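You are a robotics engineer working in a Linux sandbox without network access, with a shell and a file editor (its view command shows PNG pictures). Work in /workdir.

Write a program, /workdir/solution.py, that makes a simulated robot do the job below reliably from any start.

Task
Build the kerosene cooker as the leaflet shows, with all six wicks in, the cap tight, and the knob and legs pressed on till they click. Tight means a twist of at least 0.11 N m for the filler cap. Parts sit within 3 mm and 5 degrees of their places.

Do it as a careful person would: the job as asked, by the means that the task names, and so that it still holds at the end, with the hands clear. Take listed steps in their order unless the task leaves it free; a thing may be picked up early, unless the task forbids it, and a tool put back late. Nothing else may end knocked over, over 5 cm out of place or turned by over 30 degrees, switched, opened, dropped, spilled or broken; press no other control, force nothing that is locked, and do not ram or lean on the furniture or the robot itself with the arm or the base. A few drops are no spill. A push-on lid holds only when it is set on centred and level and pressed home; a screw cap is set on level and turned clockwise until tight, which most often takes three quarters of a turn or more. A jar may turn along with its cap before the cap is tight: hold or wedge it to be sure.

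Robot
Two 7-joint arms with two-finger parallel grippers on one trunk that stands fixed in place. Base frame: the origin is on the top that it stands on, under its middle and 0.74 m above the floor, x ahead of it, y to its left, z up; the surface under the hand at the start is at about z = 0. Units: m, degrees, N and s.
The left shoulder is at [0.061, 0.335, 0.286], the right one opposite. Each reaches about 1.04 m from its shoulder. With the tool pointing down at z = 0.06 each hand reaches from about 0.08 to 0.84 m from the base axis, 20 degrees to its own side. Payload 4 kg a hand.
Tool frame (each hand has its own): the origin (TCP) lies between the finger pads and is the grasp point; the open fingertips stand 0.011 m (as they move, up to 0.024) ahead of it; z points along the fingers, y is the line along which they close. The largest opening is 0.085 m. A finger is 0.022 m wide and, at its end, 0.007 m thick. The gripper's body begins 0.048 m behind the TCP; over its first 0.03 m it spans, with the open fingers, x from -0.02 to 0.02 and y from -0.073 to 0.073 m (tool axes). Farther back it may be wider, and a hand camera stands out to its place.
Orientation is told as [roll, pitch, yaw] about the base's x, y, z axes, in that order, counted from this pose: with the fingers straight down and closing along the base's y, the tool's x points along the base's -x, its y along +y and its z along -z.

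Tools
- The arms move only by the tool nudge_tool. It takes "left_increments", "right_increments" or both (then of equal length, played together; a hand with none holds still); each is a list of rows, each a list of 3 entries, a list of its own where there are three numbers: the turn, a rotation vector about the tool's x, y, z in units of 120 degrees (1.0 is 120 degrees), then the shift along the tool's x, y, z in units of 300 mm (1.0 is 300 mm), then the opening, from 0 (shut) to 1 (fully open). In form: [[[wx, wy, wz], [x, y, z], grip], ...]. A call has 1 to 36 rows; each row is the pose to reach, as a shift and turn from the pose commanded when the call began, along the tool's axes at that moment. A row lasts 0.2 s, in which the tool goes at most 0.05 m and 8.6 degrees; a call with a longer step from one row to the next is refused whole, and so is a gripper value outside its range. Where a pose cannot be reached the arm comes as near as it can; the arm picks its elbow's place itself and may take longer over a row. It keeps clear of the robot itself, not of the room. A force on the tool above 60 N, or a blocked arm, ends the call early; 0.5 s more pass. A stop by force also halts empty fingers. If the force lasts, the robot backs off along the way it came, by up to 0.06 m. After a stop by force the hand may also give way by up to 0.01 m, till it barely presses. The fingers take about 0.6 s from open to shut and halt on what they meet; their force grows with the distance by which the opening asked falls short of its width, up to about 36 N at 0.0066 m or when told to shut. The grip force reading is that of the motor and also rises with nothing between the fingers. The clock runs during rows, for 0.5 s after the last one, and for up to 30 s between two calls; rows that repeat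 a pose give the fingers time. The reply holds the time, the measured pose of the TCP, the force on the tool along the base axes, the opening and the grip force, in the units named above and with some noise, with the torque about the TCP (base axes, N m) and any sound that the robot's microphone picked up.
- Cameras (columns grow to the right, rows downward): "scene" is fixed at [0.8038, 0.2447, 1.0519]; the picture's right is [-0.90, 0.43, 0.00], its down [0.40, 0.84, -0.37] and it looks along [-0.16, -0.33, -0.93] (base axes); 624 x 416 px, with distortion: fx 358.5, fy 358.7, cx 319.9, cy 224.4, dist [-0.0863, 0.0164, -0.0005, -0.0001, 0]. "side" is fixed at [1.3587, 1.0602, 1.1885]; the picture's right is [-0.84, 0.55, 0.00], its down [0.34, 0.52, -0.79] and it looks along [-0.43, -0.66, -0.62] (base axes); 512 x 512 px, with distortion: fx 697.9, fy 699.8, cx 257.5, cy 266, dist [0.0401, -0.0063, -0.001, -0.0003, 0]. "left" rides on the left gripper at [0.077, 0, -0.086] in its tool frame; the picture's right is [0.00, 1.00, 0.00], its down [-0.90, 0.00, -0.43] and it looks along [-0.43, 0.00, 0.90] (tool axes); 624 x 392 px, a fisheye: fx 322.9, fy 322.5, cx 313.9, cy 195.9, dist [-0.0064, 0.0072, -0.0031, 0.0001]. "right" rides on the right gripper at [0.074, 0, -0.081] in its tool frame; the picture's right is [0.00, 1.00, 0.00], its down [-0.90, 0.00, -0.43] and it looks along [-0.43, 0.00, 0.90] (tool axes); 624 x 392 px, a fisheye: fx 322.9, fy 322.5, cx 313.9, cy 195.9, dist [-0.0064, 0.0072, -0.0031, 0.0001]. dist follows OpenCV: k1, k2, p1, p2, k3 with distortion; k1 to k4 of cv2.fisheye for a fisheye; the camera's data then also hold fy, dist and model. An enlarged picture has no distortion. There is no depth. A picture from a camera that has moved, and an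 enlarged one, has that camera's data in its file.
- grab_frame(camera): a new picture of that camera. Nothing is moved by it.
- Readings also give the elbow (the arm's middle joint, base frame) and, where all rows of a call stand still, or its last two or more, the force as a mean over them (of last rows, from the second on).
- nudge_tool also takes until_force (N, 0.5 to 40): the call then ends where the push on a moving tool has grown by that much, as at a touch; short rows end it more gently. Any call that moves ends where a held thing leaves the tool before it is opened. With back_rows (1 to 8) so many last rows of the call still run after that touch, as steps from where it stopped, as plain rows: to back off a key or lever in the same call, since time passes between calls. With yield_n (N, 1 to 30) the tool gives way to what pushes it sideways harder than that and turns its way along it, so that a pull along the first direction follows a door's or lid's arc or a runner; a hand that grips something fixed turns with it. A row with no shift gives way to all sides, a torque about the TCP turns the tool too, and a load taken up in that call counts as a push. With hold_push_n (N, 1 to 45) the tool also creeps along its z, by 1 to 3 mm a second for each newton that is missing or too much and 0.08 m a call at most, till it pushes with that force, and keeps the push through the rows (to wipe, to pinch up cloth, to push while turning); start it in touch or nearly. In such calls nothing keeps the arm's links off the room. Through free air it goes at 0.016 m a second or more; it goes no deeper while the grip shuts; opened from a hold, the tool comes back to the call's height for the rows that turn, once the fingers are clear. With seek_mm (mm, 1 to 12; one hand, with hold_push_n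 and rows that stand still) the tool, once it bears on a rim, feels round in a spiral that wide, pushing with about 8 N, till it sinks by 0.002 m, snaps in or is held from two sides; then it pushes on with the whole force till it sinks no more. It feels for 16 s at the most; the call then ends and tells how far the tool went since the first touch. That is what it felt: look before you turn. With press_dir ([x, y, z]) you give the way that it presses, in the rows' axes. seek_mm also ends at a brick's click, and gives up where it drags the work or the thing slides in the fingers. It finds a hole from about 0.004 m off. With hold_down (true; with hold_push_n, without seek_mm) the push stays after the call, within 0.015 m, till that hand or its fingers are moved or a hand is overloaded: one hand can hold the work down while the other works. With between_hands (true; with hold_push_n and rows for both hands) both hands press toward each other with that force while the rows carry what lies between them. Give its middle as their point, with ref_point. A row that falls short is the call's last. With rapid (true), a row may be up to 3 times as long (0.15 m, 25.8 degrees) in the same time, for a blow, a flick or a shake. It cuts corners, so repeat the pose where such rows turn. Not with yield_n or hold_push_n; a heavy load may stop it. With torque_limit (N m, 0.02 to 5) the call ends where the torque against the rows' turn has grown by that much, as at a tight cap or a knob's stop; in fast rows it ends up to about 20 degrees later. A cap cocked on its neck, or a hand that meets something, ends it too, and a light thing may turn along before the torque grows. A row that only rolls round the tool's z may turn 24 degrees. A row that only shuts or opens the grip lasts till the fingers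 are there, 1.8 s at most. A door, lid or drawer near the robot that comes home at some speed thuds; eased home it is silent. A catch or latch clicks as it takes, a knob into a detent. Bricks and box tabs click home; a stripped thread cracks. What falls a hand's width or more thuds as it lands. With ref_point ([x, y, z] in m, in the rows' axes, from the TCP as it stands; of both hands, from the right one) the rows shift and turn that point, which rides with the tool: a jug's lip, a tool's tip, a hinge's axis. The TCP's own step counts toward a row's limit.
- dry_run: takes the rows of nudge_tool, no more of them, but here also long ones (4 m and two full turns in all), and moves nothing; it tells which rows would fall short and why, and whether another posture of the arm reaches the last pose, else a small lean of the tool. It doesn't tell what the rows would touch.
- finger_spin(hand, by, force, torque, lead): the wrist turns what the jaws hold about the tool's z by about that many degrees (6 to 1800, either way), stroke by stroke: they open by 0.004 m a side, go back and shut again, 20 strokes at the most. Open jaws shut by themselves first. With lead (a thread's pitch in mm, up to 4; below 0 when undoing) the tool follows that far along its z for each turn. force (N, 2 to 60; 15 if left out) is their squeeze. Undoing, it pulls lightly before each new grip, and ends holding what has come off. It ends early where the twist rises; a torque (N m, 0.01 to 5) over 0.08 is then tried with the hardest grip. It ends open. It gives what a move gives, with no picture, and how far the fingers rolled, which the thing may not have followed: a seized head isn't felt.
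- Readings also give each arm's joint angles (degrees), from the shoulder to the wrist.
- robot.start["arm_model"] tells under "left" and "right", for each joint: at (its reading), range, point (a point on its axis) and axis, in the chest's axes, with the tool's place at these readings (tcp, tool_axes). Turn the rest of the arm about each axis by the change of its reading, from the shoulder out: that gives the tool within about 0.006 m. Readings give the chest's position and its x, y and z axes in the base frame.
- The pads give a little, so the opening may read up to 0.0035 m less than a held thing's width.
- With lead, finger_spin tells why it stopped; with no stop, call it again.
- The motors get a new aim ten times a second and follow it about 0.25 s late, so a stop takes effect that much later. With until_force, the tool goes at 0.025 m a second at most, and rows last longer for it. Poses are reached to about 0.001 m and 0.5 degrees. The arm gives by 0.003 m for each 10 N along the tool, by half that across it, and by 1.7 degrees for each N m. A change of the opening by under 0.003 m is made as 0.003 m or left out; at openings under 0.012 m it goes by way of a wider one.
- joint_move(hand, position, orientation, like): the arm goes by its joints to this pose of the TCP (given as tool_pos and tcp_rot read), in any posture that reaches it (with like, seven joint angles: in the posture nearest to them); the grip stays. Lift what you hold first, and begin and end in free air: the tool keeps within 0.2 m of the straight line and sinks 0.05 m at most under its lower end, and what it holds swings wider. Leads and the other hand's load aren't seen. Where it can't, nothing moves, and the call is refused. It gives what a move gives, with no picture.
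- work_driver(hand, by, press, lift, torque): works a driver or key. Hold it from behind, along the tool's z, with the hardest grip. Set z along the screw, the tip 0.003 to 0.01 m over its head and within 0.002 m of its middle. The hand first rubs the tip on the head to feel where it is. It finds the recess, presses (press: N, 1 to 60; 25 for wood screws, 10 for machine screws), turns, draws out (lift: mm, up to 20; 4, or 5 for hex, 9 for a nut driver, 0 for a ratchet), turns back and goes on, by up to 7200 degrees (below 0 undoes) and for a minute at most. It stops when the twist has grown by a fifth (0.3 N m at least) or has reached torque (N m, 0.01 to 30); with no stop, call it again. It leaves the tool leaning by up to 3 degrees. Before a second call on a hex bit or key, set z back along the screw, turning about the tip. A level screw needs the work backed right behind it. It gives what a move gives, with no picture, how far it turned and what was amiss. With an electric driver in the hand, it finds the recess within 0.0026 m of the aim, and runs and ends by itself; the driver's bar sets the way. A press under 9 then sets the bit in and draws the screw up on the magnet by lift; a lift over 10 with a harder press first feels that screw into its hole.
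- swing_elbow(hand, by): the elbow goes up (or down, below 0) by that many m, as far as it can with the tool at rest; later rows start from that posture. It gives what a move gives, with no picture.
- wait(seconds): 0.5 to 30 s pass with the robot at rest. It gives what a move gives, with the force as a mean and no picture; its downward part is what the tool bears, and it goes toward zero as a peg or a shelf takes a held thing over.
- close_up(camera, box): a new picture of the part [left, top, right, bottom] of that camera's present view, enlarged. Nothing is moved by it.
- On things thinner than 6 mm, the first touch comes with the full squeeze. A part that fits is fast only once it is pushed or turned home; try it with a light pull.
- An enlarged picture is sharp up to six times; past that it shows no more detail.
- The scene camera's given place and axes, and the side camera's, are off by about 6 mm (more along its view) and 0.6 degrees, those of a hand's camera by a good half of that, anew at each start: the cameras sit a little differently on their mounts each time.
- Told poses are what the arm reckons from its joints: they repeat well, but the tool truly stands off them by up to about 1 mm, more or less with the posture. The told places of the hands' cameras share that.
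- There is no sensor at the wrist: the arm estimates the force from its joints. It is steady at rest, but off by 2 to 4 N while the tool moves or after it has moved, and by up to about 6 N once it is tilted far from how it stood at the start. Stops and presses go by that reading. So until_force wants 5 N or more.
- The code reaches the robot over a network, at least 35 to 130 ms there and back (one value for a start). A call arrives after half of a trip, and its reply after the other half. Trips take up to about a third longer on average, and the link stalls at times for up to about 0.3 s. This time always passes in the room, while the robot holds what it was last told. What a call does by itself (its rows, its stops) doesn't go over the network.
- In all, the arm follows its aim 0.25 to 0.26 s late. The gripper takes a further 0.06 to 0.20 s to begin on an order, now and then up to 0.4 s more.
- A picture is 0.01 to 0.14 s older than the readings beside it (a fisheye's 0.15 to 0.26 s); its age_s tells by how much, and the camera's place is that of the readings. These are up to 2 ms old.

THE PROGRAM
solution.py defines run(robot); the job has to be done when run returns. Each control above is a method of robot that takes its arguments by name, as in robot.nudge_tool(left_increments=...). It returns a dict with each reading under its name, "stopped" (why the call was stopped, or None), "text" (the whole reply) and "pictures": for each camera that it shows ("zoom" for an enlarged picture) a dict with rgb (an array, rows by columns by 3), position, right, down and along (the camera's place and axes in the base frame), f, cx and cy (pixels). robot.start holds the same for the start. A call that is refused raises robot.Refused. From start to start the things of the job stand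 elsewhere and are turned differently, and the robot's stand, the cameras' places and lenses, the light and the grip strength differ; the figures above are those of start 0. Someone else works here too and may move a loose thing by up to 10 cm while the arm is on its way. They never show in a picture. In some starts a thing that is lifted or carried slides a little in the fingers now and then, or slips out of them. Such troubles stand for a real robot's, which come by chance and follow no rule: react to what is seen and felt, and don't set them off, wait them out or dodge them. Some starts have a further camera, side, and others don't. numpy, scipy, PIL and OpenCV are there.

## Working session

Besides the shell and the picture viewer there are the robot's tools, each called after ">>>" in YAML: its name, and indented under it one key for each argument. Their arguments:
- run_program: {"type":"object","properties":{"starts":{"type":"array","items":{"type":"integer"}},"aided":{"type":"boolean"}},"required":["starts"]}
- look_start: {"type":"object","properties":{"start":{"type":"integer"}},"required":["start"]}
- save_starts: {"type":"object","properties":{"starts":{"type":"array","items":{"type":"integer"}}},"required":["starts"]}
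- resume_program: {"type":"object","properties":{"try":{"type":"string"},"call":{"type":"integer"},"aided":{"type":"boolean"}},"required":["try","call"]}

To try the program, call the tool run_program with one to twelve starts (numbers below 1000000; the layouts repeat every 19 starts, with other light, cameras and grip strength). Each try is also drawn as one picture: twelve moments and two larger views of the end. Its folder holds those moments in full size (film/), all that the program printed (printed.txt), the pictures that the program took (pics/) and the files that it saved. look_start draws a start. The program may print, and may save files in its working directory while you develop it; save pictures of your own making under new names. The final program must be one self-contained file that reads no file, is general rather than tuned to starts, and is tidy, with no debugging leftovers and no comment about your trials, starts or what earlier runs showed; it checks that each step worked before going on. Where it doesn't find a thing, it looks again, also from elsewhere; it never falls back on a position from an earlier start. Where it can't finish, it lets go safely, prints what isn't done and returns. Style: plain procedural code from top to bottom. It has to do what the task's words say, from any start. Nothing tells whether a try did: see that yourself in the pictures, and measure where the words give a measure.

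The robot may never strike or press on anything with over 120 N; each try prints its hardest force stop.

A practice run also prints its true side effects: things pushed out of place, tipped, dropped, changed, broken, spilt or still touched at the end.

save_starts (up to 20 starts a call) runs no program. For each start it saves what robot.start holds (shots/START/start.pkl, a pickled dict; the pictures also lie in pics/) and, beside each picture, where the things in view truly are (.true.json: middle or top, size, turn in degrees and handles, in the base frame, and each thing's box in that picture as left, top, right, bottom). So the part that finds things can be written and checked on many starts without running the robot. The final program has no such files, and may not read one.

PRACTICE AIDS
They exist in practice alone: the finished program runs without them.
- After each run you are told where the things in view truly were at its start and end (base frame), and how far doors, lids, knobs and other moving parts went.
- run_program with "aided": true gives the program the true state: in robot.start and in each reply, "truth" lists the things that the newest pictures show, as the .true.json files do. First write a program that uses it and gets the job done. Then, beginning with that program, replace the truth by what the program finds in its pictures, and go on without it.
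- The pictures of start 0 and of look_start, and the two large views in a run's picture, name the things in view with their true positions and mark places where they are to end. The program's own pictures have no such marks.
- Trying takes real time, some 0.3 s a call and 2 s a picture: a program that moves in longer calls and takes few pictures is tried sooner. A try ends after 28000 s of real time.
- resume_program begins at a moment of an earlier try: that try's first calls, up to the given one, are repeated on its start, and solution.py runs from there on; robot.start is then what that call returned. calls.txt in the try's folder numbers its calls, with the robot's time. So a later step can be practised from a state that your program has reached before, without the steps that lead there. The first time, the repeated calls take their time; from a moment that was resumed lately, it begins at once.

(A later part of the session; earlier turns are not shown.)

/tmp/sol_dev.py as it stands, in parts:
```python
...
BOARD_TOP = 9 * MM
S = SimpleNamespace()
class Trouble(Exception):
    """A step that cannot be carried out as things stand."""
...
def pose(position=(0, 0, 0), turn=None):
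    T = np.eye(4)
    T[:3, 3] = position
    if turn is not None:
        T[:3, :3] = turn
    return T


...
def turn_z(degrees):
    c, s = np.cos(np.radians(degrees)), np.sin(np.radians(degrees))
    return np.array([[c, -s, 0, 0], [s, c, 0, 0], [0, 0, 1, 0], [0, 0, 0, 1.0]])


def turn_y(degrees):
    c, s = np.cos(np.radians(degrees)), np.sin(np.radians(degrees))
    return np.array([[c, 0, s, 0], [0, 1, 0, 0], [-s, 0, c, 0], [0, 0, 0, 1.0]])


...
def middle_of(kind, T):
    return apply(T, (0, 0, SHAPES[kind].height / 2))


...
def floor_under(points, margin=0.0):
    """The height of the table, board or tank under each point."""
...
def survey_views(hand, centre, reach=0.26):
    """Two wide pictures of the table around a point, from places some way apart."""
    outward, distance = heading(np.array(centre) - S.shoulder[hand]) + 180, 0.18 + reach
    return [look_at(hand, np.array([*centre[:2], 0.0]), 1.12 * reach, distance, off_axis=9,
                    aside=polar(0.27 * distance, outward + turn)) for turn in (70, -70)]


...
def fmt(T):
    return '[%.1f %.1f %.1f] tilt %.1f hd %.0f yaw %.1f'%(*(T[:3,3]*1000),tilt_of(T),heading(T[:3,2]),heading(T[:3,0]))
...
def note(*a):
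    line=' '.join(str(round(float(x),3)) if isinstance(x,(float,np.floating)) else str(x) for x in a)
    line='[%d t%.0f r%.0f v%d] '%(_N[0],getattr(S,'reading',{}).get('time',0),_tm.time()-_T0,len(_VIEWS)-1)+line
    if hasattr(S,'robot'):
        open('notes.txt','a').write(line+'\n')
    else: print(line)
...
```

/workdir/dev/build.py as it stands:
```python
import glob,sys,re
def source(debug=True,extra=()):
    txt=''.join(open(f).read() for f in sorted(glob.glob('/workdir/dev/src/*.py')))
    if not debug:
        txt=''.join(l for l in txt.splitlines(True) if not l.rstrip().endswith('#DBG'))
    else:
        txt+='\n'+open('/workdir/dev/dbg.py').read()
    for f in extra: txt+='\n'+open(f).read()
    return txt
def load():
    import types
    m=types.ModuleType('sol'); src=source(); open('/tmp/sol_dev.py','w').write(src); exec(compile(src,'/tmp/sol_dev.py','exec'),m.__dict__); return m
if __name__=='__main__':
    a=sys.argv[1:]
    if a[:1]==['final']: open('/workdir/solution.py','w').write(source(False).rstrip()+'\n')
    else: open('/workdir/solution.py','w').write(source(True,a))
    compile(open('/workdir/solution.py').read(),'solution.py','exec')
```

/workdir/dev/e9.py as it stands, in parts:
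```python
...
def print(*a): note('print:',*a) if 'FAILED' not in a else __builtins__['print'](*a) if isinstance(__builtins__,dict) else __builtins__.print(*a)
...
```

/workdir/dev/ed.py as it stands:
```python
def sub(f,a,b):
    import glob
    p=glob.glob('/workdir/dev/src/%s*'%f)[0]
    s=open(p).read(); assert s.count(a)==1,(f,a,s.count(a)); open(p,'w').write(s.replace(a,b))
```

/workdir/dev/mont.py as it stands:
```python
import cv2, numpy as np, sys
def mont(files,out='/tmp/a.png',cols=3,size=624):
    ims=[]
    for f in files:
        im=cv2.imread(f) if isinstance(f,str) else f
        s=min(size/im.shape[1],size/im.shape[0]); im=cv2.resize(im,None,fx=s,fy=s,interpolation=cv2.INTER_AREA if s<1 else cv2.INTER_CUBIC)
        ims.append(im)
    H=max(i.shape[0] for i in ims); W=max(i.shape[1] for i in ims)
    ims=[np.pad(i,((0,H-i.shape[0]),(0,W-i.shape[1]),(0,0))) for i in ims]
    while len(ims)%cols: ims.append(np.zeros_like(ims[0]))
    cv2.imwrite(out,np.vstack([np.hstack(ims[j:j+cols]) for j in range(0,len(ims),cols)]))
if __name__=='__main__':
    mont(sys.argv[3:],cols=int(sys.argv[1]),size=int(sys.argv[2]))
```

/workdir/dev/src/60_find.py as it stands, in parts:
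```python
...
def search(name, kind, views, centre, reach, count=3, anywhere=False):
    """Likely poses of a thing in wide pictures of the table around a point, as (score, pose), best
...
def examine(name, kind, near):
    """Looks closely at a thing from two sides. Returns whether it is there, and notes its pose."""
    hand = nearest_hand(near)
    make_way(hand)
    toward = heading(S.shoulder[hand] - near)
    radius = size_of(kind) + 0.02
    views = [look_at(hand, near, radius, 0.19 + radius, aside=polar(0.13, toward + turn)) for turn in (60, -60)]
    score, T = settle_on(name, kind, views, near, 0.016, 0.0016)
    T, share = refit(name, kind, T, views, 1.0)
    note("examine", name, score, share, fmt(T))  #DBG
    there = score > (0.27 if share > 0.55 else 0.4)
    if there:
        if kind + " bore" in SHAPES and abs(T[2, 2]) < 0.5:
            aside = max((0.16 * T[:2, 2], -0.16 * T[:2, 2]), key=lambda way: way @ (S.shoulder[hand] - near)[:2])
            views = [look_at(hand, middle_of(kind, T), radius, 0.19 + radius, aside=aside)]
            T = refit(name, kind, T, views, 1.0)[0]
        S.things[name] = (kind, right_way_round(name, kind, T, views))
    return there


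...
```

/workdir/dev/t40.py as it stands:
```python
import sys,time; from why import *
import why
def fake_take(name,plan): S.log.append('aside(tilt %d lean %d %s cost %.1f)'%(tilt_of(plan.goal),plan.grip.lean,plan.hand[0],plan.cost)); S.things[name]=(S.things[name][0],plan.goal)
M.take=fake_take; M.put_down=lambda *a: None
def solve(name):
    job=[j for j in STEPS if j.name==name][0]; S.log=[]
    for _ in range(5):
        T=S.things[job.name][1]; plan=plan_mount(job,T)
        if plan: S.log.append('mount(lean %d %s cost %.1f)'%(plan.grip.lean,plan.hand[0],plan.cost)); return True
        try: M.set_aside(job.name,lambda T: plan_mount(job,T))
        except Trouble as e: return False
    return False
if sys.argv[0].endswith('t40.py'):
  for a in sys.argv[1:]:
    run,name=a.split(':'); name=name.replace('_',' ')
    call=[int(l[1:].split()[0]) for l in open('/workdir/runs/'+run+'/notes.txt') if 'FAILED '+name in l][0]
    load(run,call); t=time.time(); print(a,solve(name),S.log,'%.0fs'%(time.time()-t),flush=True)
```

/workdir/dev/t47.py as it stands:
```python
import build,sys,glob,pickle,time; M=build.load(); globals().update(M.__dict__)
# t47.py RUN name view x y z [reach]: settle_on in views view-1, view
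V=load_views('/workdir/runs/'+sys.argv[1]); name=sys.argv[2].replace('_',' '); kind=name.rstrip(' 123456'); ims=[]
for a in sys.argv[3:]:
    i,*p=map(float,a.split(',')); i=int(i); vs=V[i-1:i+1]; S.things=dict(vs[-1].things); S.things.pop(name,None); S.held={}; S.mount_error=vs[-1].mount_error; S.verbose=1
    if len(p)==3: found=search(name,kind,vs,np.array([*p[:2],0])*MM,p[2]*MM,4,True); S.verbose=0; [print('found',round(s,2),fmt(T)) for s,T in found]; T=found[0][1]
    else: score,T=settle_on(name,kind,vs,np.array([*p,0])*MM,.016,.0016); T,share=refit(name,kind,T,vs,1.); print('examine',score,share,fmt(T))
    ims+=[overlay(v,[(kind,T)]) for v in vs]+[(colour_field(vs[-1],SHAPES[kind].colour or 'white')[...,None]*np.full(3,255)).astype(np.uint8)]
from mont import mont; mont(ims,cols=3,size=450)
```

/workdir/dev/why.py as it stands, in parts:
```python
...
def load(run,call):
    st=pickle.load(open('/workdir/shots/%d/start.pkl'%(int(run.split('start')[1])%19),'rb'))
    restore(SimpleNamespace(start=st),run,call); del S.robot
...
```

View /tmp/a.png

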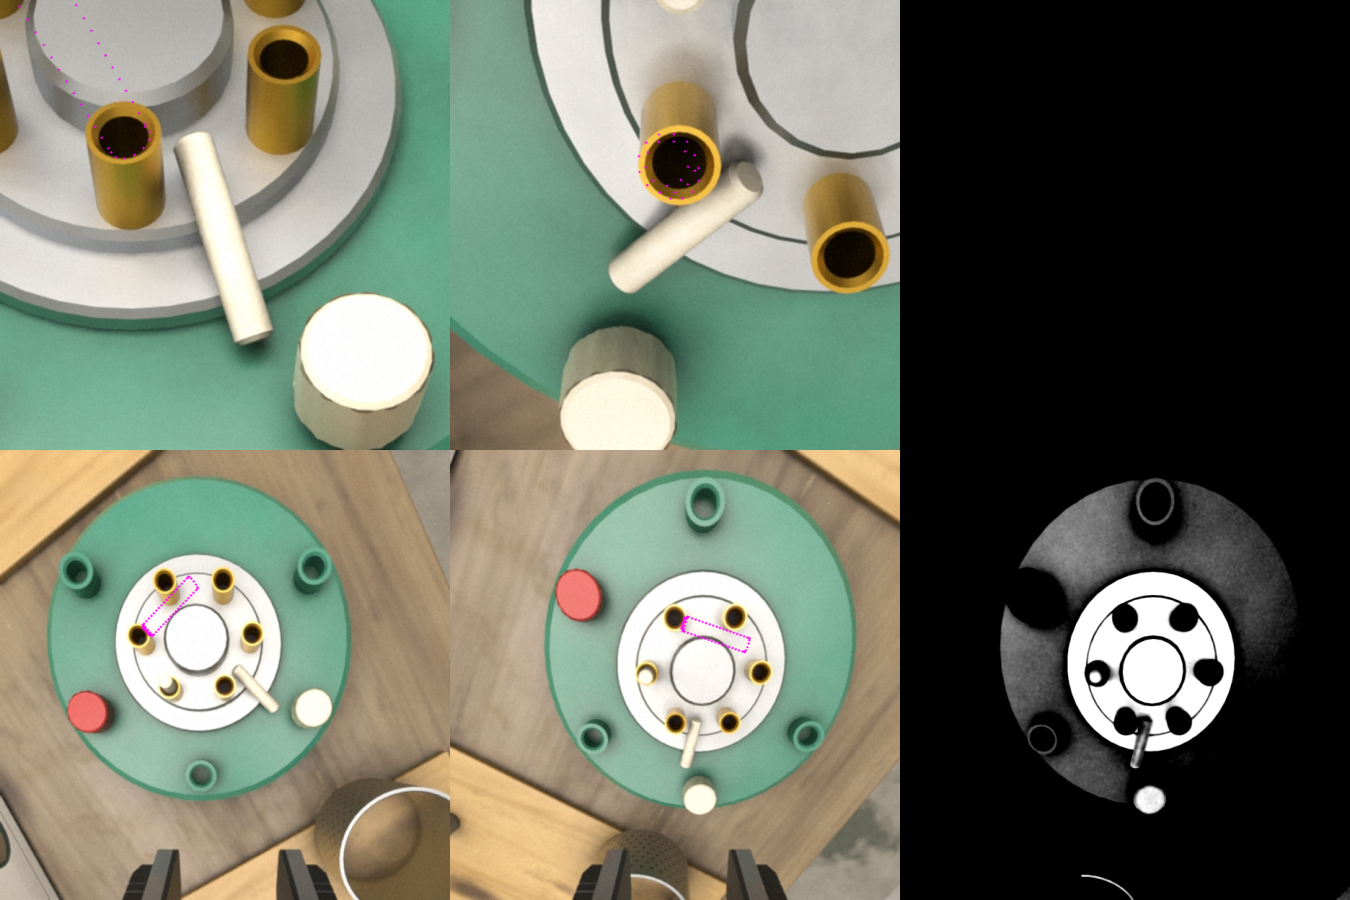

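```bash
cd /workdir/dev; cat > /tmp/p.py <<'EOF'
from ed import sub
sub('30','''        usual = np.median(log[::4, ::4], axis=(0, 1))
        if colour != "green" and usual[1] > usual[0] + 0.25:
            usual = usual[1] + np.array([0.1, 0, -0.15])
        r, g, b = np.moveaxis(log - usual, 2, 0)
        amount = {"red": (r - 2 * g + b - 0.15) / 0.3, "green": (g - r - 0.15) / 0.25,
                  "white": np.min([(b - 0.1) / 0.3, (b - r + 0.02) / 0.12, (r + 0.3) / 0.15], axis=0),
                  "bright": (r - 0.02) / 0.15, "dark": (-r - 0.25) / 0.35}[colour]
''','''        some = log[::4, ::4].reshape(-1, 3)
        greenness = some[:, 1] - some[:, 0]
        r, g, b = np.moveaxis(log - np.median(some[greenness <= max(0.2, np.quantile(greenness, 0.1))], axis=0), 2, 0)
        amount = {"red": (r - 2 * g + b - 0.15) / 0.3, "green": (g - r - 0.15) / 0.25,
                  "white": np.minimum((b - 0.1) / 0.3, (b - r + 0.02) / 0.12), "bright": (r - 0.02) / 0.15,
                  "dark": (-r - 0.25) / 0.35}[colour]
''')
sub('30','''judged against the rest of the picture.
    Where that is mostly the green tank, wood of the same brightness stands in for it."""''','''judged against all but the green tank."""''')
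sub('60','''    """How well a thing in this pose shows its colour, from 0 to 1."""''','''    """How well a thing in this pose shows its colour, from 0 to 1. White tells nothing on the bright burner."""''')
sub('60','''    for view in views if colour else ():''','''    for view in views if colour and (colour != "white" or floor_under(T[:3, 3]) <= BOARD_TOP) else ():''')
EOF
PYTHONPATH=. python3 /tmp/p.py; python3 t47.py 020_start4 wick_2 48,538,-44 34,520,-33,150 2>&1 | cut -c1-130 | tail -14
```

```text
[0 t0 r26 v-1]    cand wick 0.329 0.328 0.5 0.0 0.238 [533.7 -48.2 61.9] tilt 17.0 hd 133 yaw 135.4
[0 t0 r26 v-1]    cand wick 0.306 0.357 0.5 0.0 0.264 [533.7 -21.8 71.4] tilt 90.0 hd -78 yaw 102.4
[0 t0 r28 v-1]    cand wick 0.395 0.551 0.5 0.031 0.34 [544.3 -60.6 58.3] tilt 67.7 hd 109 yaw 106.5
[0 t0 r28 v-1]    cand wick 0.392 0.428 0.5 0.0 0.329 [544.0 -59.0 56.5] tilt 35.0 hd 116 yaw 112.6
[0 t0 r28 v-1]    cand wick 0.391 0.323 0.5 0.0 0.26 [541.3 -55.5 71.5] tilt 90.0 hd 108 yaw 108.6
[0 t0 r28 v-1]    cand wick 0.238 0.256 0.5 0.0 0.192 [535.2 -47.9 61.5] tilt 0.0 hd -56 yaw 0.0
found 0.35 [544.4 -60.2 58.3] tilt 67.7 hd 110 yaw 112.4
found 0.34 [544.3 -60.6 58.3] tilt 67.7 hd 109 yaw 106.5
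found 0.25 [496.5 -51.0 65.3] tilt 83.4 hd 9 yaw 2.5
found 0.23 [534.3 27.0 83.5] tilt 90.0 hd -167 yaw 13.4
found 0.23 [534.3 27.0 83.5] tilt 90.0 hd -167 yaw 13.4
found 0.23 [551.3 0.3 83.5] tilt 90.0 hd -135 yaw 44.4
found 0.22 [539.8 -1.5 83.5] tilt 90.0 hd 177 yaw 177.4
found 0.2 [569.5 -19.3 71.5] tilt 90.0 hd -161 yaw -161.1
```

```bash
cd /workdir/dev; python3 t47.py 020_start4 wick_2 48,538,-44 2>&1 | cut -c1-130 | tail -5;  python3 t47.py 020_start0 wick_3 33,633,-40 | tail -1; cat > /tmp/t.py <<'EOF'
from t40 import *
load('020_start4',160); S.things['wick 2']=('wick',pose((.544,-.0596,.0586))@turn_z(110)@turn_y(66.3)); print(solve('wick 2'),S.log)
EOF
PYTHONPATH=. python3 /tmp/t.py
```

```text
[0 t0 r4 v-1]    cand wick 0.203 0.558 0.5 0.0 0.359 [544.1 -59.6 58.6] tilt 66.3 hd 110 yaw 112.5
[0 t0 r4 v-1]    cand wick 0.167 0.301 0.5 0.0 0.187 [541.5 -61.4 71.5] tilt 90.0 hd 104 yaw -75.9
[0 t0 r5 v-1]    cand wick 0.153 0.542 0.5 0.031 0.292 [544.2 -59.4 58.5] tilt 66.4 hd 110 yaw 121.1
examine 0.35942136925320706 0.5588603240477203 [544.0 -59.6 58.6] tilt 66.3 hd 110 yaw 112.3
examine 0.5738862445673417 0.7503933706051131 [633.3 -40.2 67.5] tilt 0.4 hd -51 yaw -0.0Traceback (most recent call last):
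  File "/tmp/t.py", line 1, in <module>
    from t40 import *
  File "/workdir/dev/t40.py", line 1, in <module>
    import sys,time; from why import *
                     ^^^^^^^^^^^^^^^^^
  File "/workdir/dev/why.py", line 1, in <module>
    import build,sys,time,pickle,collections; M=build.load(); globals().update(M.__dict__)
                                                ~~~~~~~~~~^^
  File "/workdir/dev/build.py", line 12, in load
    m=types.ModuleType('sol'); src=source(); open('/tmp/sol_dev.py','w').write(src); exec(compile(src,'/tmp/sol_dev.py','exec'),m.__dict__); return m
                                                                                     ~~~~^^^^^^^^^^^^^^^^^^^^^^^^^^^^^^^^^^^^^^^^^^^^^^^^^^
  File "/tmp/sol_dev.py", line 11, in <module>
    import cv2
ModuleNotFoundError: No module named 'cv2'
```

```bash
cd /workdir/dev; sed -i 's/there = score > (0.27 if share > 0.55 else 0.4)/there = score > (0.28 if share > 0.5 else 0.4)/' src/60_find.py; PYTHONPATH=.:$PYTHONPATH python3 /tmp/t.py; grep -h "examine" ../runs/0{14,18,19,20}*/notes.txt | sed 's/.*examine //' | awk '{for(i=1;i<=NF;i++) if($i ~ /^-?[01]\.[0-9]+$/){s=$i; sh=$(i+1); break}; if(s<=0.42) print $1, s, sh}' | sort | tr '\n' ';'
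```

```text
False []
knob -0.023 0.18;knob -0.054 0.208;knob -0.055 0.195;knob -0.061 0.158;knob -0.079 0.15;knob -0.083 0.167;knob -0.106 0.132;knob -0.195 0.018;knob -0.196 0.017;knob 0.007 0.15;knob 0.053 0.144;knob 0.368 0.454;knob 0.387 0.397;knob 0.398 0.493;knob 0.403 0.483;knob 0.404 0.449;leg -0.011 0.327;leg 0.054 0.109;leg 0.155 0.247;leg 0.219 0.32;leg 0.229 0.421;leg 0.232 0.324;leg 0.373 0.672;spreader 0.364 0.413;wick -0.038 0.241;wick 0.052 0.319;wick 0.072 0.248;wick 0.089 0.2;wick 0.12 0.135;wick 0.122 0.116;wick 0.148 0.192;wick 0.2 0.559;wick 0.402 0.667;wick 0.407 0.751;
```

```bash
cd /workdir/dev; cat > /tmp/p.py <<'EOF'
from ed import sub
sub('60','''    there = score > (0.28 if share > 0.5 else 0.4)
''','''    there = score + share > 0.72
''')
sub('10','''class Again(Exception):''','''class OutOfSight(Trouble):
    """A place that no hand's camera can be brought to look at."""


class Again(Exception):''')
sub('50','''raise Trouble("no place to look from")''','''raise OutOfSight("there is no place to look from")''')
sub('60','''        views = survey_views(hand, centre, reach)
        for score, T in search(name, kind, views, centre, reach, 4, anywhere=True)[:3]:
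            middle = middle_of(kind, T)
            note("find", name, score, fmt(T))  #DBG
            if score > 0.25 and all(np.linalg.norm(middle - other) > 0.012 for other in tried):
                tried.append(middle)
                if examine(name, kind, middle):
                    return
''','''        found = []
        with suppress(OutOfSight):
            found = search(name, kind, survey_views(hand, centre, reach), centre, reach, 4, anywhere=True)
        for score, T in found[:3]:
            middle = middle_of(kind, T)
            note("find", name, score, fmt(T))  #DBG
            if score > 0.25 and all(np.linalg.norm(middle - other) > 0.012 for other in tried):
                tried.append(middle)
                with suppress(OutOfSight):
                    if examine(name, kind, middle):
                        return
''')
sub('10','''from types import''','''from contextlib import suppress
from types import''')
EOF
PYTHONPATH=. python3 /tmp/p.py; cat t21.py | head -30; (python3 t21.py 019_start1 019_start3 019_start6 019_start7 018_start2 018_start4 018_start11 > /tmp/1.txt 2>&1 &); python3 t21.py 019_start8 019_start10 019_start12 019_start14 018_start13 018_start15 018_start16 018_start18 > /tmp/2.txt 2>&1; cat /tmp/1.txt /tmp/2.txt | cut -c1-250
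```

```text
import build,sys,time,pickle; M=build.load(); globals().update(M.__dict__)
TN={'knob':'wick knob','cap':'filler cap','ring':'pan ring','spreader':'flame spreader','small sleeve':'small flame sleeve','wide sleeve':'wide flame sleeve','shield':'heat shield'}
log=[]; M.note=lambda *a: log.append(a)
for r in sys.argv[1:]:
    n=int(r.split('start')[1]); st=pickle.load(open('/workdir/shots/%d/start.pkl'%(n%19),'rb'))
    set_up(SimpleNamespace(start=st)); del S.robot
    V=load_views('/workdir/runs/'+r); L=V[min(12,len(V)-1)]; S.things={k:v for k,v in V[5].things.items() if k in('tank','left board','right board','leaflet')}; S.mount_error=L.mount_error
    out=[]; log.clear()
    for vs in (V[5:7],V[11:13]):
        if len(vs)<2: continue
        hand=vs[0].camera; row,kinds={'left':('wick',['ring','knob']),'right':('leg',['shield','wide sleeve','small sleeve','spreader','cap'])}[hand]
        survey_board(hand,vs,row,kinds)
        tr={t['name']:t for v in vs for t in v.truth or []}
        for k in kinds:
            sc=[a[1] for a in log if a[0]==k][0]; t=tr.get(TN[k])
            if k not in S.things: out.append('%s MISSING %.2f'%(k,sc)); continue
            T=S.things[k][1]; out.append('%s %.2f %s t%.0f/%s'%(k[:3],sc,'%.0f'%(np.linalg.norm(middle_of(k,T)-t['centre'])/MM) if t else '?',tilt_of(T),t and t['tilt']))
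    print(r,' | '.join(out),flush=True)
019_start1 shi 0.86 3 t0/0 | wid 0.72 1 t0/0 | sma 0.77 2 t0/0 | spr 0.55 2 t29/28 | cap 0.83 2 t0/0 | rin 0.62 10 t0/0 | kno 0.91 2 t0/0
019_start3 shi 0.86 0 t0/0 | wid 0.77 1 t0/0 | sma 0.77 1 t0/0 | spr 0.71 1 t0/0 | cap 0.92 1 t0/0 | rin 0.68 9 t0/0 | kno 0.84 1 t0/0
019_start6 rin 0.52 4 t0/0 | kno 0.66 7 t0/90 | shi 0.87 1 t0/0 | wid 0.74 1 t0/0 | sma 0.68 1 t0/0 | spr 0.65 153 t4/0 | cap 0.81 1 t0/0
019_start7 shi 0.86 0 t0/0 | wid 0.80 2 t0/0 | sma 0.56 1 t14/13 | spr 0.71 1 t0/0 | cap 0.93 1 t0/0 | rin 0.73 8 t0/0 | kno 0.84 1 t0/0
018_start2 shi 0.80 1 t0/0 | wid 0.74 1 t0/0 | sma 0.53 1 t16/16 | spr 0.74 1 t0/0 | cap 0.83 1 t27/29 | rin 0.80 8 t0/0 | kno 0.75 2 t90/90
018_start4 shi 0.81 0 t0/0 | wid 0.70 1 t0/0 | sma 0.50 1 t19/18 | spr 0.67 0 t0/0 | cap 0.84 1 t25/28 | rin 0.82 9 t0/0 | kno 0.85 1 t0/0
018_start11 shi 0.96 0 t0/0 | wid 0.82 2 t0/0 | sma 0.77 1 t0/0 | spr 0.70 1 t0/0 | cap 0.96 2 t0/0 | rin 0.80 9 t0/0 | kno 0.88 1 t23/28
019_start8 shi 1.02 1 t0/0 | wid 0.79 1 t0/0 | sma 0.80 1 t0/0 | spr 0.68 1 t0/0 | cap 0.94 1 t0/0 | rin 0.62 9 t0/0 | kno 0.86 0 t0/0
019_start10 shi 0.98 1 t0/0 | wid 0.81 1 t0/0 | sma 0.81 1 t0/0 | spr 0.73 1 t0/0 | cap 0.94 1 t0/0 | rin 0.74 10 t0/0 | kno 0.70 1 t90/90
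019_start12 shi 0.87 1 t7/7 | wid 0.75 1 t0/0 | sma 0.76 1 t0/0 | spr 0.65 2 t0/0 | cap 0.87 1 t0/0 | rin 0.65 9 t0/0 | kno 0.81 1 t0/0
019_start14 shi 0.82 1 t0/0 | wid 0.76 1 t0/0 | sma 0.77 1 t0/0 | spr 0.70 1 t0/0 | cap 0.82 2 t0/0 | rin 0.70 9 t0/0 | kno 0.66 2 t90/90
018_start13 shi 0.78 1 t0/0 | wid 0.76 1 t0/0 | sma 0.73 1 t0/0 | spr 0.56 1 t24/22 | cap 0.91 1 t0/0 | rin 0.72 9 t0/0 | kno 0.72 1 t90/90
018_start15 shi 0.85 1 t0/0 | wid 0.76 2 t0/0 | sma 0.76 2 t0/0 | spr 0.61 2 t28/26 | cap 0.85 2 t28/30 | rin 0.67 9 t0/0 | kno 0.88 1 t0/0
018_start16 shi 0.89 1 t0/0 | wid 0.75 2 t0/0 | sma 0.80 2 t0/0 | spr 0.75 1 t0/0 | cap 0.88 1 t28/30 | rin 0.83 9 t0/0 | kno 0.88 0 t0/0
018_start18 shi 0.83 1 t0/0 | wid 0.75 2 t0/0 | sma 0.56 2 t90/90 | spr 0.68 2 t0/0 | cap 0.93 3 t0/0 | rin 0.70 10 t0/0 | kno 0.85 1 t0/0
```

```bash
cd /workdir/dev; python3 build.py
```

```text
(no output)
```

>>> run_program:
  starts: [19,20,21,22,23,24,25,26,27,28]
  aided: false

```text
start 19: the program ran to its end; ended at 893 s after 361 calls; force stops 0; side effects: none; picture: runs/021_start19/film.png
truly, at the start (base frame, m): cooker tank middle [0.609, -0.059, 0.044], turned -110.0 degrees; wick middle [0.664, 0.151, 0.029], turned 86.0 degrees; wick middle [0.667, 0.191, 0.029], turned 86.0 degrees; wick middle [0.67, 0.231, 0.029], turned 86.0 degrees; wick middle [0.673, 0.271, 0.029], turned 86.0 degrees; wick middle [0.676, 0.311, 0.029], turned 86.0 degrees; wick middle [0.678, 0.351, 0.029], turned 86.0 degrees; small flame sleeve middle [0.668, -0.494, 0.042], turned 123.0 degrees; wide flame sleeve middle [0.556, -0.289, 0.047], turned 89.0 degrees; heat shield middle [0.548, -0.475, 0.059], turned 78.0 degrees; flame spreader middle [0.672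, -0.368, 0.022], turned 89.0 degrees; pan ring middle [0.487, 0.218, 0.023], turned 174.0 degrees; filler cap middle [0.673, -0.254, 0.018], turned -152.0 degrees; wick knob middle [0.593, 0.34, 0.018], turned -119.0 degrees; cooker leg middle [0.448, -0.438, 0.07], turned 89.0 degrees; cooker leg middle [0.449, -0.368, 0.07], turned 89.0 degrees
truly, at the end (base frame, m): cooker tank middle [0.601, -0.057, 0.044], turned -110.0 degrees; wick middle [0.568, -0.063, 0.087], turned 75.0 degrees; wick middle [0.59, -0.088, 0.087], turned 66.0 degrees; wick middle [0.624, -0.083, 0.087], turned 51.0 degrees; wick middle [0.635, -0.051, 0.087], turned 65.0 degrees; wick middle [0.614, -0.025, 0.087], turned 65.0 degrees; wick middle [0.58, -0.031, 0.087], turned 39.0 degrees; small flame sleeve middle [0.602, -0.056, 0.1], turned 142.0 degrees; wide flame sleeve middle [0.601, -0.058, 0.099], turned -106.0 degrees; heat shield middle [0.6, -0.057, 0.105], turned 148.0 degrees; flame spreader middle [0.602, -0.057, 0.138], turned 111.0 degrees; pan ring middle [0.595, -0.063, 0.177], turned 130.0 degrees; filler cap middle [0.523, -0.028, 0.066], turned -149.0 degrees; wick knob middle [0.615, -0.141, 0.07], turned 171.0 degrees; cooker leg middle [0.536, -0.111, 0.116], turned 160.0 degrees; cooker leg middle [0.681, -0.087, 0.116], turned 30.0 degrees
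the wide sleeve slipped out of the fingers
the wide sleeve is not where it was
the spreader is not where it was
the cooker is built

start 20: the program ran to its end; ended at 662 s after 286 calls; force stops 0; side effects: none; picture: runs/021_start20/film.png
truly, at the start (base frame, m): cooker tank middle [0.54, 0.027, 0.044], turned 139.0 degrees; wick middle [0.458, 0.263, 0.029], turned 144.0 degrees; wick middle [0.426, 0.286, 0.029], turned 144.0 degrees; wick middle [0.393, 0.31, 0.029], turned 144.0 degrees; wick middle [0.361, 0.333, 0.029], turned 144.0 degrees; wick middle [0.328, 0.356, 0.029], turned 144.0 degrees; wick middle [0.296, 0.38, 0.029], turned 144.0 degrees; small flame sleeve middle [0.865, -0.166, 0.042], turned 29.0 degrees; wide flame sleeve middle [0.625, -0.159, 0.047], turned 112.0 degrees; heat shield middle [0.8, -0.294, 0.059], turned 123.0 degrees; flame spreader middle [0.819, -0.088, 0.02], turned 8.0 degrees; pan ring middle [0.303, 0.185, 0.023], turned 144.0 degrees; filler cap middle [0.684, -0.047, 0.018], turned 51.0 degrees; wick knob middle [0.119, 0.182, 0.018], turned -124.0 degrees; cooker leg middle [0.68, -0.338, 0.07], turned 135.0 degrees; cooker leg middle [0.631, -0.289, 0.07], turned 135.0 degrees
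truly, at the end (base frame, m): cooker tank middle [0.539, 0.025, 0.044], turned 139.0 degrees; wick middle [0.545, 0.059, 0.087], turned 104.0 degrees; wick middle [0.514, 0.047, 0.087], turned 164.0 degrees; wick middle [0.508, 0.014, 0.087], turned 164.0 degrees; wick middle [0.533, -0.008, 0.087], turned 104.0 degrees; wick middle [0.564, 0.004, 0.087], turned 89.0 degrees; wick middle [0.572, 0.037, 0.087], turned 88.0 degrees; small flame sleeve middle [0.539, 0.025, 0.1], turned 97.0 degrees; wide flame sleeve middle [0.539, 0.025, 0.099], turned 147.0 degrees; heat shield middle [0.538, 0.025, 0.105], turned -171.0 degrees; flame spreader middle [0.538, 0.026, 0.138], turned 77.0 degrees; pan ring middle [0.532, 0.019, 0.177], turned 139.0 degrees; filler cap middle [0.594, 0.089, 0.066], turned 77.0 degrees; wick knob middle [0.455, 0.041, 0.07], turned 174.0 degrees; cooker leg middle [0.511, 0.106, 0.116], turned 140.0 degrees; cooker leg middle [0.484, -0.039, 0.116], turned -176.0 degrees
the cooker is built

start 21: the program ran to its end; ended at 913 s after 411 calls; force stops 0; side effects: none; picture: runs/021_start21/film.png
truly, at the start (base frame, m): cooker tank middle [0.506, -0.003, 0.044], turned 93.0 degrees; wick middle [0.663, 0.175, 0.029], turned 91.0 degrees; wick middle [0.662, 0.215, 0.029], turned 91.0 degrees; wick middle [0.661, 0.255, 0.029], turned 91.0 degrees; wick middle [0.66, 0.295, 0.029], turned 91.0 degrees; wick middle [0.659, 0.335, 0.029], turned 91.0 degrees; wick middle [0.658, 0.375, 0.029], turned 91.0 degrees; small flame sleeve middle [0.699, -0.454, 0.038], turned -45.0 degrees; wide flame sleeve middle [0.557, -0.189, 0.047], turned 83.0 degrees; heat shield middle [0.534, -0.397, 0.059],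 turned -89.0 degrees; flame spreader middle [0.65, -0.359, 0.022], turned 64.0 degrees; pan ring middle [0.507, 0.251, 0.023], turned 91.0 degrees; filler cap middle [0.399, -0.262, 0.014], turned -132.0 degrees; wick knob middle [0.474, 0.435, 0.011], turned 0.0 degrees; cooker leg middle [0.438, -0.377, 0.07], turned 89.0 degrees; cooker leg middle [0.439, -0.307, 0.07], turned 89.0 degrees
truly, at the end (base frame, m): cooker tank middle [0.5, -0.001, 0.044], turned 94.0 degrees; wick middle [0.531, -0.017, 0.087], turned 65.0 degrees; wick middle [0.502, -0.036, 0.087], turned 45.0 degrees; wick middle [0.473, -0.02, 0.087], turned 50.0 degrees; wick middle [0.47, 0.014, 0.087], turned 50.0 degrees; wick middle [0.507, 0.037, 0.087], turned 71.0 degrees; wick middle [0.528, 0.018, 0.087], turned 19.0 degrees; small flame sleeve middle [0.501, -0.001, 0.1], turned 11.0 degrees; wide flame sleeve middle [0.5, -0.001, 0.099], turned 88.0 degrees; heat shield middle [0.501, -0.001, 0.105], turned -25.0 degrees; flame spreader middle [0.501, -0.001, 0.138], turned 78.0 degrees; pan ring middle [0.491, -0.002, 0.177], turned 94.0 degrees; filler cap middle [0.584, 0.004, 0.066], turned -102.0 degrees; wick knob middle [0.453, 0.07, 0.07], turned 36.0 degrees; cooker leg middle [0.547, -0.072, 0.116], turned 62.0 degrees; cooker leg middle [0.415, -0.007, 0.116], turned 151.0 degrees
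the knob is not where it was
the knob has been set down for a new grip
the knob has been set down for a new grip
the wick 5 slipped out of the fingers
the wick 5 is not where it was
the shield slipped out of the fingers
the shield is not where it was
the ring slipped out of the fingers
the ring is not where it was
the cooker is built

start 22: the program ran to its end; ended at 607 s after 286 calls; force stops 0; side effects: none; picture: runs/021_start22/film.png
truly, at the start (base frame, m): cooker tank middle [0.528, -0.078, 0.044], turned 92.0 degrees; wick middle [0.695, 0.144, 0.029], turned 87.0 degrees; wick middle [0.697, 0.184, 0.029], turned 87.0 degrees; wick middle [0.699, 0.224, 0.029], turned 87.0 degrees; wick middle [0.701, 0.264, 0.029], turned 87.0 degrees; wick middle [0.703, 0.304, 0.029], turned 87.0 degrees; wick middle [0.705, 0.344, 0.029], turned 87.0 degrees; small flame sleeve middle [0.66, -0.417, 0.042], turned 12.0 degrees; wide flame sleeve middle [0.552, -0.268, 0.047], turned 90.0 degrees; heat shield middle [0.546, -0.416, 0.059], turned 90.0 degrees; flame spreader middle [0.701, -0.332, 0.022], turned -77.0 degrees; pan ring middle [0.565, 0.197, 0.023], turned 113.0 degrees; filler cap middle [0.7, -0.263, 0.018], turned -111.0 degrees; wick knob middle [0.669, 0.368, 0.018], turned -150.0 degrees; cooker leg middle [0.446, -0.419, 0.07], turned 90.0 degrees; cooker leg middle [0.446, -0.349, 0.07], turned 90.0 degrees
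truly, at the end (base frame, m): cooker tank middle [0.525, -0.078, 0.044], turned 93.0 degrees; wick middle [0.554, -0.06, 0.087], turned 76.0 degrees; wick middle [0.524, -0.043, 0.087], turned 75.0 degrees; wick middle [0.495, -0.062, 0.087], turned 75.0 degrees; wick middle [0.497, -0.097, 0.087], turned 76.0 degrees; wick middle [0.528, -0.111, 0.087], turned 76.0 degrees; wick middle [0.556, -0.093, 0.087], turned 76.0 degrees; small flame sleeve middle [0.525, -0.078, 0.1], turned 69.0 degrees; wide flame sleeve middle [0.525, -0.077, 0.099], turned 106.0 degrees; heat shield middle [0.526, -0.077, 0.105], turned 164.0 degrees; flame spreader middle [0.525, -0.077, 0.138], turned -40.0 degrees; pan ring middle [0.517, -0.079, 0.177], turned 93.0 degrees; filler cap middle [0.609, -0.073, 0.066], turned -94.0 degrees; wick knob middle [0.479, -0.006, 0.07], turned 145.0 degrees; cooker leg middle [0.564, -0.002, 0.116], turned 138.0 degrees; cooker leg middle [0.441, -0.082, 0.116], turned 153.0 degrees
the cooker is built

start 23: the program ran to its end; ended at 684 s after 299 calls; force stops 0; side effects: none; picture: runs/021_start23/film.png
truly, at the start (base frame, m): cooker tank middle [0.521, -0.001, 0.044], turned -88.0 degrees; wick middle [0.66, 0.193, 0.029], turned 95.0 degrees; wick middle [0.657, 0.233, 0.029], turned 95.0 degrees; wick middle [0.654, 0.273, 0.029], turned 95.0 degrees; wick middle [0.651, 0.313, 0.029], turned 95.0 degrees; wick middle [0.648, 0.353, 0.029], turned 95.0 degrees; wick middle [0.644, 0.393, 0.029], turned 95.0 degrees; small flame sleeve middle [0.593, -0.454, 0.039], turned -111.0 degrees; wide flame sleeve middle [0.572, -0.189, 0.047], turned 160.0 degrees; heat shield middle [0.477, -0.422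, 0.059], turned -173.0 degrees; flame spreader middle [0.641, -0.3, 0.022], turned 8.0 degrees; pan ring middle [0.477, 0.399, 0.023], turned -46.0 degrees; filler cap middle [0.669, -0.218, 0.014], turned 155.0 degrees; wick knob middle [0.642, 0.161, 0.018], turned 17.0 degrees; cooker leg middle [0.392, -0.37, 0.07], turned 90.0 degrees; cooker leg middle [0.392, -0.3, 0.07], turned 90.0 degrees
truly, at the end (base frame, m): cooker tank middle [0.52, -0.001, 0.044], turned -88.0 degrees; wick middle [0.49, 0.016, 0.087], turned 80.0 degrees; wick middle [0.518, 0.033, 0.087], turned 66.0 degrees; wick middle [0.549, 0.017, 0.087], turned 66.0 degrees; wick middle [0.549, -0.017, 0.087], turned 67.0 degrees; wick middle [0.521, -0.035, 0.087], turned 66.0 degrees; wick middle [0.491, -0.018, 0.087], turned 36.0 degrees; small flame sleeve middle [0.519, -0.001, 0.1], turned -7.0 degrees; wide flame sleeve middle [0.52, -0.001, 0.099], turned 176.0 degrees; heat shield middle [0.519, 0.0, 0.105], turned -87.0 degrees; flame spreader middle [0.52, 0.0, 0.138], turned 36.0 degrees; pan ring middle [0.529, -0.001, 0.177], turned -88.0 degrees; filler cap middle [0.436, -0.003, 0.066], turned -142.0 degrees; wick knob middle [0.564, -0.073, 0.07], turned -29.0 degrees; cooker leg middle [0.475, 0.072, 0.116], turned -178.0 degrees; cooker leg middle [0.604, 0.002, 0.116], turned 92.0 degrees
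the cap has been set down for a new grip
the cooker is built

start 24: the program ran to its end; ended at 694 s after 309 calls; force stops 0; side effects: none; picture: runs/021_start24/film.png
truly, at the start (base frame, m): cooker tank middle [0.528, -0.06, 0.044], turned 92.0 degrees; wick middle [0.67, 0.161, 0.029], turned 92.0 degrees; wick middle [0.669, 0.201, 0.029], turned 92.0 degrees; wick middle [0.668, 0.241, 0.029], turned 92.0 degrees; wick middle [0.667, 0.281, 0.029], turned 92.0 degrees; wick middle [0.665, 0.321, 0.029], turned 92.0 degrees; wick middle [0.664, 0.361, 0.029], turned 92.0 degrees; small flame sleeve middle [0.456, -0.217, 0.042], turned 108.0 degrees; wide flame sleeve middle [0.547, -0.274, 0.047], turned 88.0 degrees; heat shield middle [0.572, -0.473, 0.059], turned 107.0 degrees; flame spreader middle [0.717, -0.344, 0.019], turned -3.0 degrees; pan ring middle [0.503, 0.202, 0.023], turned 14.0 degrees; filler cap middle [0.692, -0.259, 0.018], turned 124.0 degrees; wick knob middle [0.457, 0.368, 0.018], turned 135.0 degrees; cooker leg middle [0.436, -0.42, 0.07], turned 88.0 degrees; cooker leg middle [0.438, -0.351, 0.07], turned 88.0 degrees
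truly, at the end (base frame, m): cooker tank middle [0.517, -0.061, 0.044], turned 91.0 degrees; wick middle [0.547, -0.077, 0.087], turned 78.0 degrees; wick middle [0.518, -0.094, 0.087], turned 78.0 degrees; wick middle [0.489, -0.079, 0.087], turned 78.0 degrees; wick middle [0.488, -0.044, 0.087], turned 78.0 degrees; wick middle [0.517, -0.027, 0.087], turned 78.0 degrees; wick middle [0.546, -0.043, 0.087], turned 93.0 degrees; small flame sleeve middle [0.517, -0.062, 0.1], turned 98.0 degrees; wide flame sleeve middle [0.518, -0.06, 0.099], turned 103.0 degrees; heat shield middle [0.518, -0.061, 0.105], turned -169.0 degrees; flame spreader middle [0.518, -0.061, 0.138], turned 0.0 degrees; pan ring middle [0.522, -0.054, 0.177], turned -29.0 degrees; filler cap middle [0.601, -0.059, 0.066], turned 149.0 degrees; wick knob middle [0.473, 0.012, 0.07], turned 73.0 degrees; cooker leg middle [0.561, -0.133, 0.116], turned 59.0 degrees; cooker leg middle [0.432, -0.063, 0.116], turned 150.0 degrees
the cap is not where it was
the cooker is built

start 25: the program ran to its end; ended at 667 s after 303 calls; force stops 0; side effects: none; picture: runs/021_start25/film.png
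truly, at the start (base frame, m): cooker tank middle [0.512, 0.012, 0.044], turned 92.0 degrees; wick middle [0.625, 0.18, 0.029], turned 90.0 degrees; wick middle [0.625, 0.22, 0.029], turned 90.0 degrees; wick middle [0.625, 0.26, 0.029], turned 90.0 degrees; wick middle [0.625, 0.3, 0.029], turned 90.0 degrees; wick middle [0.625, 0.34, 0.029], turned 90.0 degrees; wick middle [0.625, 0.38, 0.029], turned 90.0 degrees; small flame sleeve middle [0.666, -0.388, 0.042], turned 107.0 degrees; wide flame sleeve middle [0.479, -0.193, 0.047], turned -9.0 degrees; heat shield middle [0.504, -0.364, 0.059], turned 91.0 degrees; flame spreader middle [0.64, -0.297, 0.022], turned 77.0 degrees; pan ring middle [0.413, 0.363, 0.023], turned -79.0 degrees; filler cap middle [0.604, -0.41, 0.018], turned 70.0 degrees; wick knob middle [0.537, 0.444, 0.012], turned 4.0 degrees; cooker leg middle [0.404, -0.369, 0.07], turned 91.0 degrees; cooker leg middle [0.402, -0.299, 0.07], turned 91.0 degrees
truly, at the end (base frame, m): cooker tank middle [0.51, 0.012, 0.044], turned 93.0 degrees; wick middle [0.54, 0.03, 0.087], turned 76.0 degrees; wick middle [0.508, 0.046, 0.087], turned 76.0 degrees; wick middle [0.481, 0.028, 0.087], turned 76.0 degrees; wick middle [0.482, -0.006, 0.087], turned 78.0 degrees; wick middle [0.513, -0.021, 0.087], turned 78.0 degrees; wick middle [0.541, -0.004, 0.087], turned 78.0 degrees; small flame sleeve middle [0.51, 0.013, 0.1], turned 165.0 degrees; wide flame sleeve middle [0.511, 0.012, 0.099], turned -15.0 degrees; heat shield middle [0.51, 0.012, 0.105], turned 161.0 degrees; flame spreader middle [0.511, 0.012, 0.138], turned 105.0 degrees; pan ring middle [0.516, 0.004, 0.177], turned -147.0 degrees; filler cap middle [0.594, 0.016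, 0.066], turned 98.0 degrees; wick knob middle [0.464, 0.083, 0.07], turned -91.0 degrees; cooker leg middle [0.549, 0.088, 0.116], turned 134.0 degrees; cooker leg middle [0.426, 0.008, 0.116], turned 154.0 degrees
the knob has been set down for a new grip
the cooker is built

start 26: the program ran to its end; ended at 631 s after 284 calls; force stops 0; side effects: none; picture: runs/021_start26/film.png
truly, at the start (base frame, m): cooker tank middle [0.53, -0.06, 0.044], turned 90.0 degrees; wick middle [0.711, 0.146, 0.029], turned 92.0 degrees; wick middle [0.709, 0.186, 0.029], turned 92.0 degrees; wick middle [0.708, 0.226, 0.029], turned 92.0 degrees; wick middle [0.706, 0.266, 0.029], turned 92.0 degrees; wick middle [0.705, 0.306, 0.029], turned 92.0 degrees; wick middle [0.703, 0.346, 0.029], turned 92.0 degrees; small flame sleeve middle [0.695, -0.504, 0.037], turned 59.0 degrees; wide flame sleeve middle [0.567, -0.233, 0.047], turned -92.0 degrees; heat shield middle [0.514, -0.39, 0.059], turned -168.0 degrees; flame spreader middle [0.658, -0.346, 0.022], turned -98.0 degrees; pan ring middle [0.588, 0.175, 0.023], turned -101.0 degrees; filler cap middle [0.686, -0.235, 0.018], turned -149.0 degrees; wick knob middle [0.635, 0.35, 0.018], turned -168.0 degrees; cooker leg middle [0.425, -0.423, 0.07], turned 90.0 degrees; cooker leg middle [0.425, -0.353, 0.07], turned 90.0 degrees
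truly, at the end (base frame, m): cooker tank middle [0.529, -0.059, 0.044], turned 90.0 degrees; wick middle [0.559, -0.042, 0.087], turned 77.0 degrees; wick middle [0.529, -0.025, 0.087], turned 78.0 degrees; wick middle [0.5, -0.042, 0.087], turned 77.0 degrees; wick middle [0.5, -0.076, 0.087], turned 77.0 degrees; wick middle [0.528, -0.092, 0.087], turned 78.0 degrees; wick middle [0.558, -0.076, 0.087], turned 77.0 degrees; small flame sleeve middle [0.529, -0.06, 0.1], turned 110.0 degrees; wide flame sleeve middle [0.53, -0.059, 0.099], turned -88.0 degrees; heat shield middle [0.529, -0.058, 0.105], turned -106.0 degrees; flame spreader middle [0.529, -0.058, 0.138], turned -83.0 degrees; pan ring middle [0.534, -0.066, 0.177], turned -150.0 degrees; filler cap middle [0.613, -0.058, 0.066], turned -144.0 degrees; wick knob middle [0.486, 0.015, 0.07], turned 155.0 degrees; cooker leg middle [0.571, 0.015, 0.116], turned 135.0 degrees; cooker leg middle [0.444, -0.059, 0.116], turned 165.0 degrees
the cooker is built

start 27: the program ran to its end; ended at 662 s after 301 calls; force stops 0; side effects: none; picture: runs/021_start27/film.png
truly, at the start (base frame, m): cooker tank middle [0.537, 0.039, 0.044], turned 90.0 degrees; wick middle [0.676, 0.22, 0.029], turned 83.0 degrees; wick middle [0.681, 0.26, 0.029], turned 83.0 degrees; wick middle [0.686, 0.299, 0.029], turned 83.0 degrees; wick middle [0.691, 0.339, 0.029], turned 83.0 degrees; wick middle [0.695, 0.379, 0.029], turned 83.0 degrees; wick middle [0.7, 0.418, 0.029], turned 83.0 degrees; small flame sleeve middle [0.703, -0.351, 0.042], turned -104.0 degrees; wide flame sleeve middle [0.55, -0.217, 0.047], turned 91.0 degrees; heat shield middle [0.54, -0.379, 0.059],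 turned -167.0 degrees; flame spreader middle [0.704, -0.254, 0.022], turned 34.0 degrees; pan ring middle [0.538, 0.289, 0.023], turned 53.0 degrees; filler cap middle [0.71, -0.166, 0.018], turned -165.0 degrees; wick knob middle [0.458, 0.479, 0.018], turned -146.0 degrees; cooker leg middle [0.449, -0.345, 0.07], turned 91.0 degrees; cooker leg middle [0.448, -0.275, 0.07], turned 91.0 degrees
truly, at the end (base frame, m): cooker tank middle [0.534, 0.041, 0.044], turned 91.0 degrees; wick middle [0.563, 0.058, 0.087], turned 65.0 degrees; wick middle [0.533, 0.075, 0.087], turned 67.0 degrees; wick middle [0.504, 0.058, 0.087], turned 67.0 degrees; wick middle [0.505, 0.024, 0.087], turned 69.0 degrees; wick middle [0.535, 0.007, 0.087], turned 69.0 degrees; wick middle [0.564, 0.025, 0.087], turned 69.0 degrees; small flame sleeve middle [0.534, 0.041, 0.1], turned -51.0 degrees; wide flame sleeve middle [0.534, 0.042, 0.099], turned 114.0 degrees; heat shield middle [0.533, 0.04, 0.105], turned -84.0 degrees; flame spreader middle [0.533, 0.041, 0.138], turned 77.0 degrees; pan ring middle [0.524, 0.04, 0.177], turned 91.0 degrees; filler cap middle [0.618, 0.042, 0.066], turned -179.0 degrees; wick knob middle [0.49, 0.113, 0.07], turned 136.0 degrees; cooker leg middle [0.575, 0.115, 0.116], turned 137.0 degrees; cooker leg middle [0.449, 0.039, 0.116], turned 167.0 degrees
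the cooker is built

start 28: the program ran to its end; ended at 755 s after 324 calls; force stops 0; side effects: none; picture: runs/021_start28/film.png
truly, at the start (base frame, m): cooker tank middle [0.476, -0.005, 0.044], turned 98.0 degrees; wick middle [0.619, 0.194, 0.029], turned 83.0 degrees; wick middle [0.623, 0.234, 0.029], turned 83.0 degrees; wick middle [0.628, 0.274, 0.029], turned 83.0 degrees; wick middle [0.633, 0.314, 0.029], turned 83.0 degrees; wick middle [0.637, 0.353, 0.029], turned 83.0 degrees; wick middle [0.642, 0.393, 0.029], turned 83.0 degrees; small flame sleeve middle [0.632, -0.427, 0.042], turned -148.0 degrees; wide flame sleeve middle [0.502, -0.241, 0.047], turned 94.0 degrees; heat shield middle [0.506, -0.389, 0.059], turned 94.0 degrees; flame spreader middle [0.624, -0.261, 0.022], turned -140.0 degrees; pan ring middle [0.401, 0.392, 0.023], turned -146.0 degrees; filler cap middle [0.406, -0.133, 0.009], turned 151.0 degrees; wick knob middle [0.602, 0.428, 0.018], turned -138.0 degrees; cooker leg middle [0.406, -0.397, 0.07], turned 94.0 degrees; cooker leg middle [0.402, -0.327, 0.07], turned 94.0 degrees
truly, at the end (base frame, m): cooker tank middle [0.476, -0.005, 0.044], turned 98.0 degrees; wick middle [0.503, 0.015, 0.087], turned 46.0 degrees; wick middle [0.472, 0.029, 0.087], turned 46.0 degrees; wick middle [0.444, 0.008, 0.087], turned 46.0 degrees; wick middle [0.449, -0.026, 0.087], turned 47.0 degrees; wick middle [0.48, -0.039, 0.087], turned 46.0 degrees; wick middle [0.508, -0.018, 0.087], turned 32.0 degrees; small flame sleeve middle [0.476, -0.005, 0.1], turned -76.0 degrees; wide flame sleeve middle [0.476, -0.004, 0.099], turned 120.0 degrees; heat shield middle [0.475, -0.005, 0.105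], turned 177.0 degrees; flame spreader middle [0.476, -0.004, 0.138], turned -101.0 degrees; pan ring middle [0.481, -0.013, 0.177], turned -142.0 degrees; filler cap middle [0.559, 0.006, 0.066], turned 144.0 degrees; wick knob middle [0.424, 0.062, 0.07], turned 146.0 degrees; cooker leg middle [0.508, 0.074, 0.116], turned 144.0 degrees; cooker leg middle [0.391, -0.016, 0.116], turned 176.0 degrees
the cap has been set down for a new grip
the cap has been set down for a new grip
the cooker is built
```

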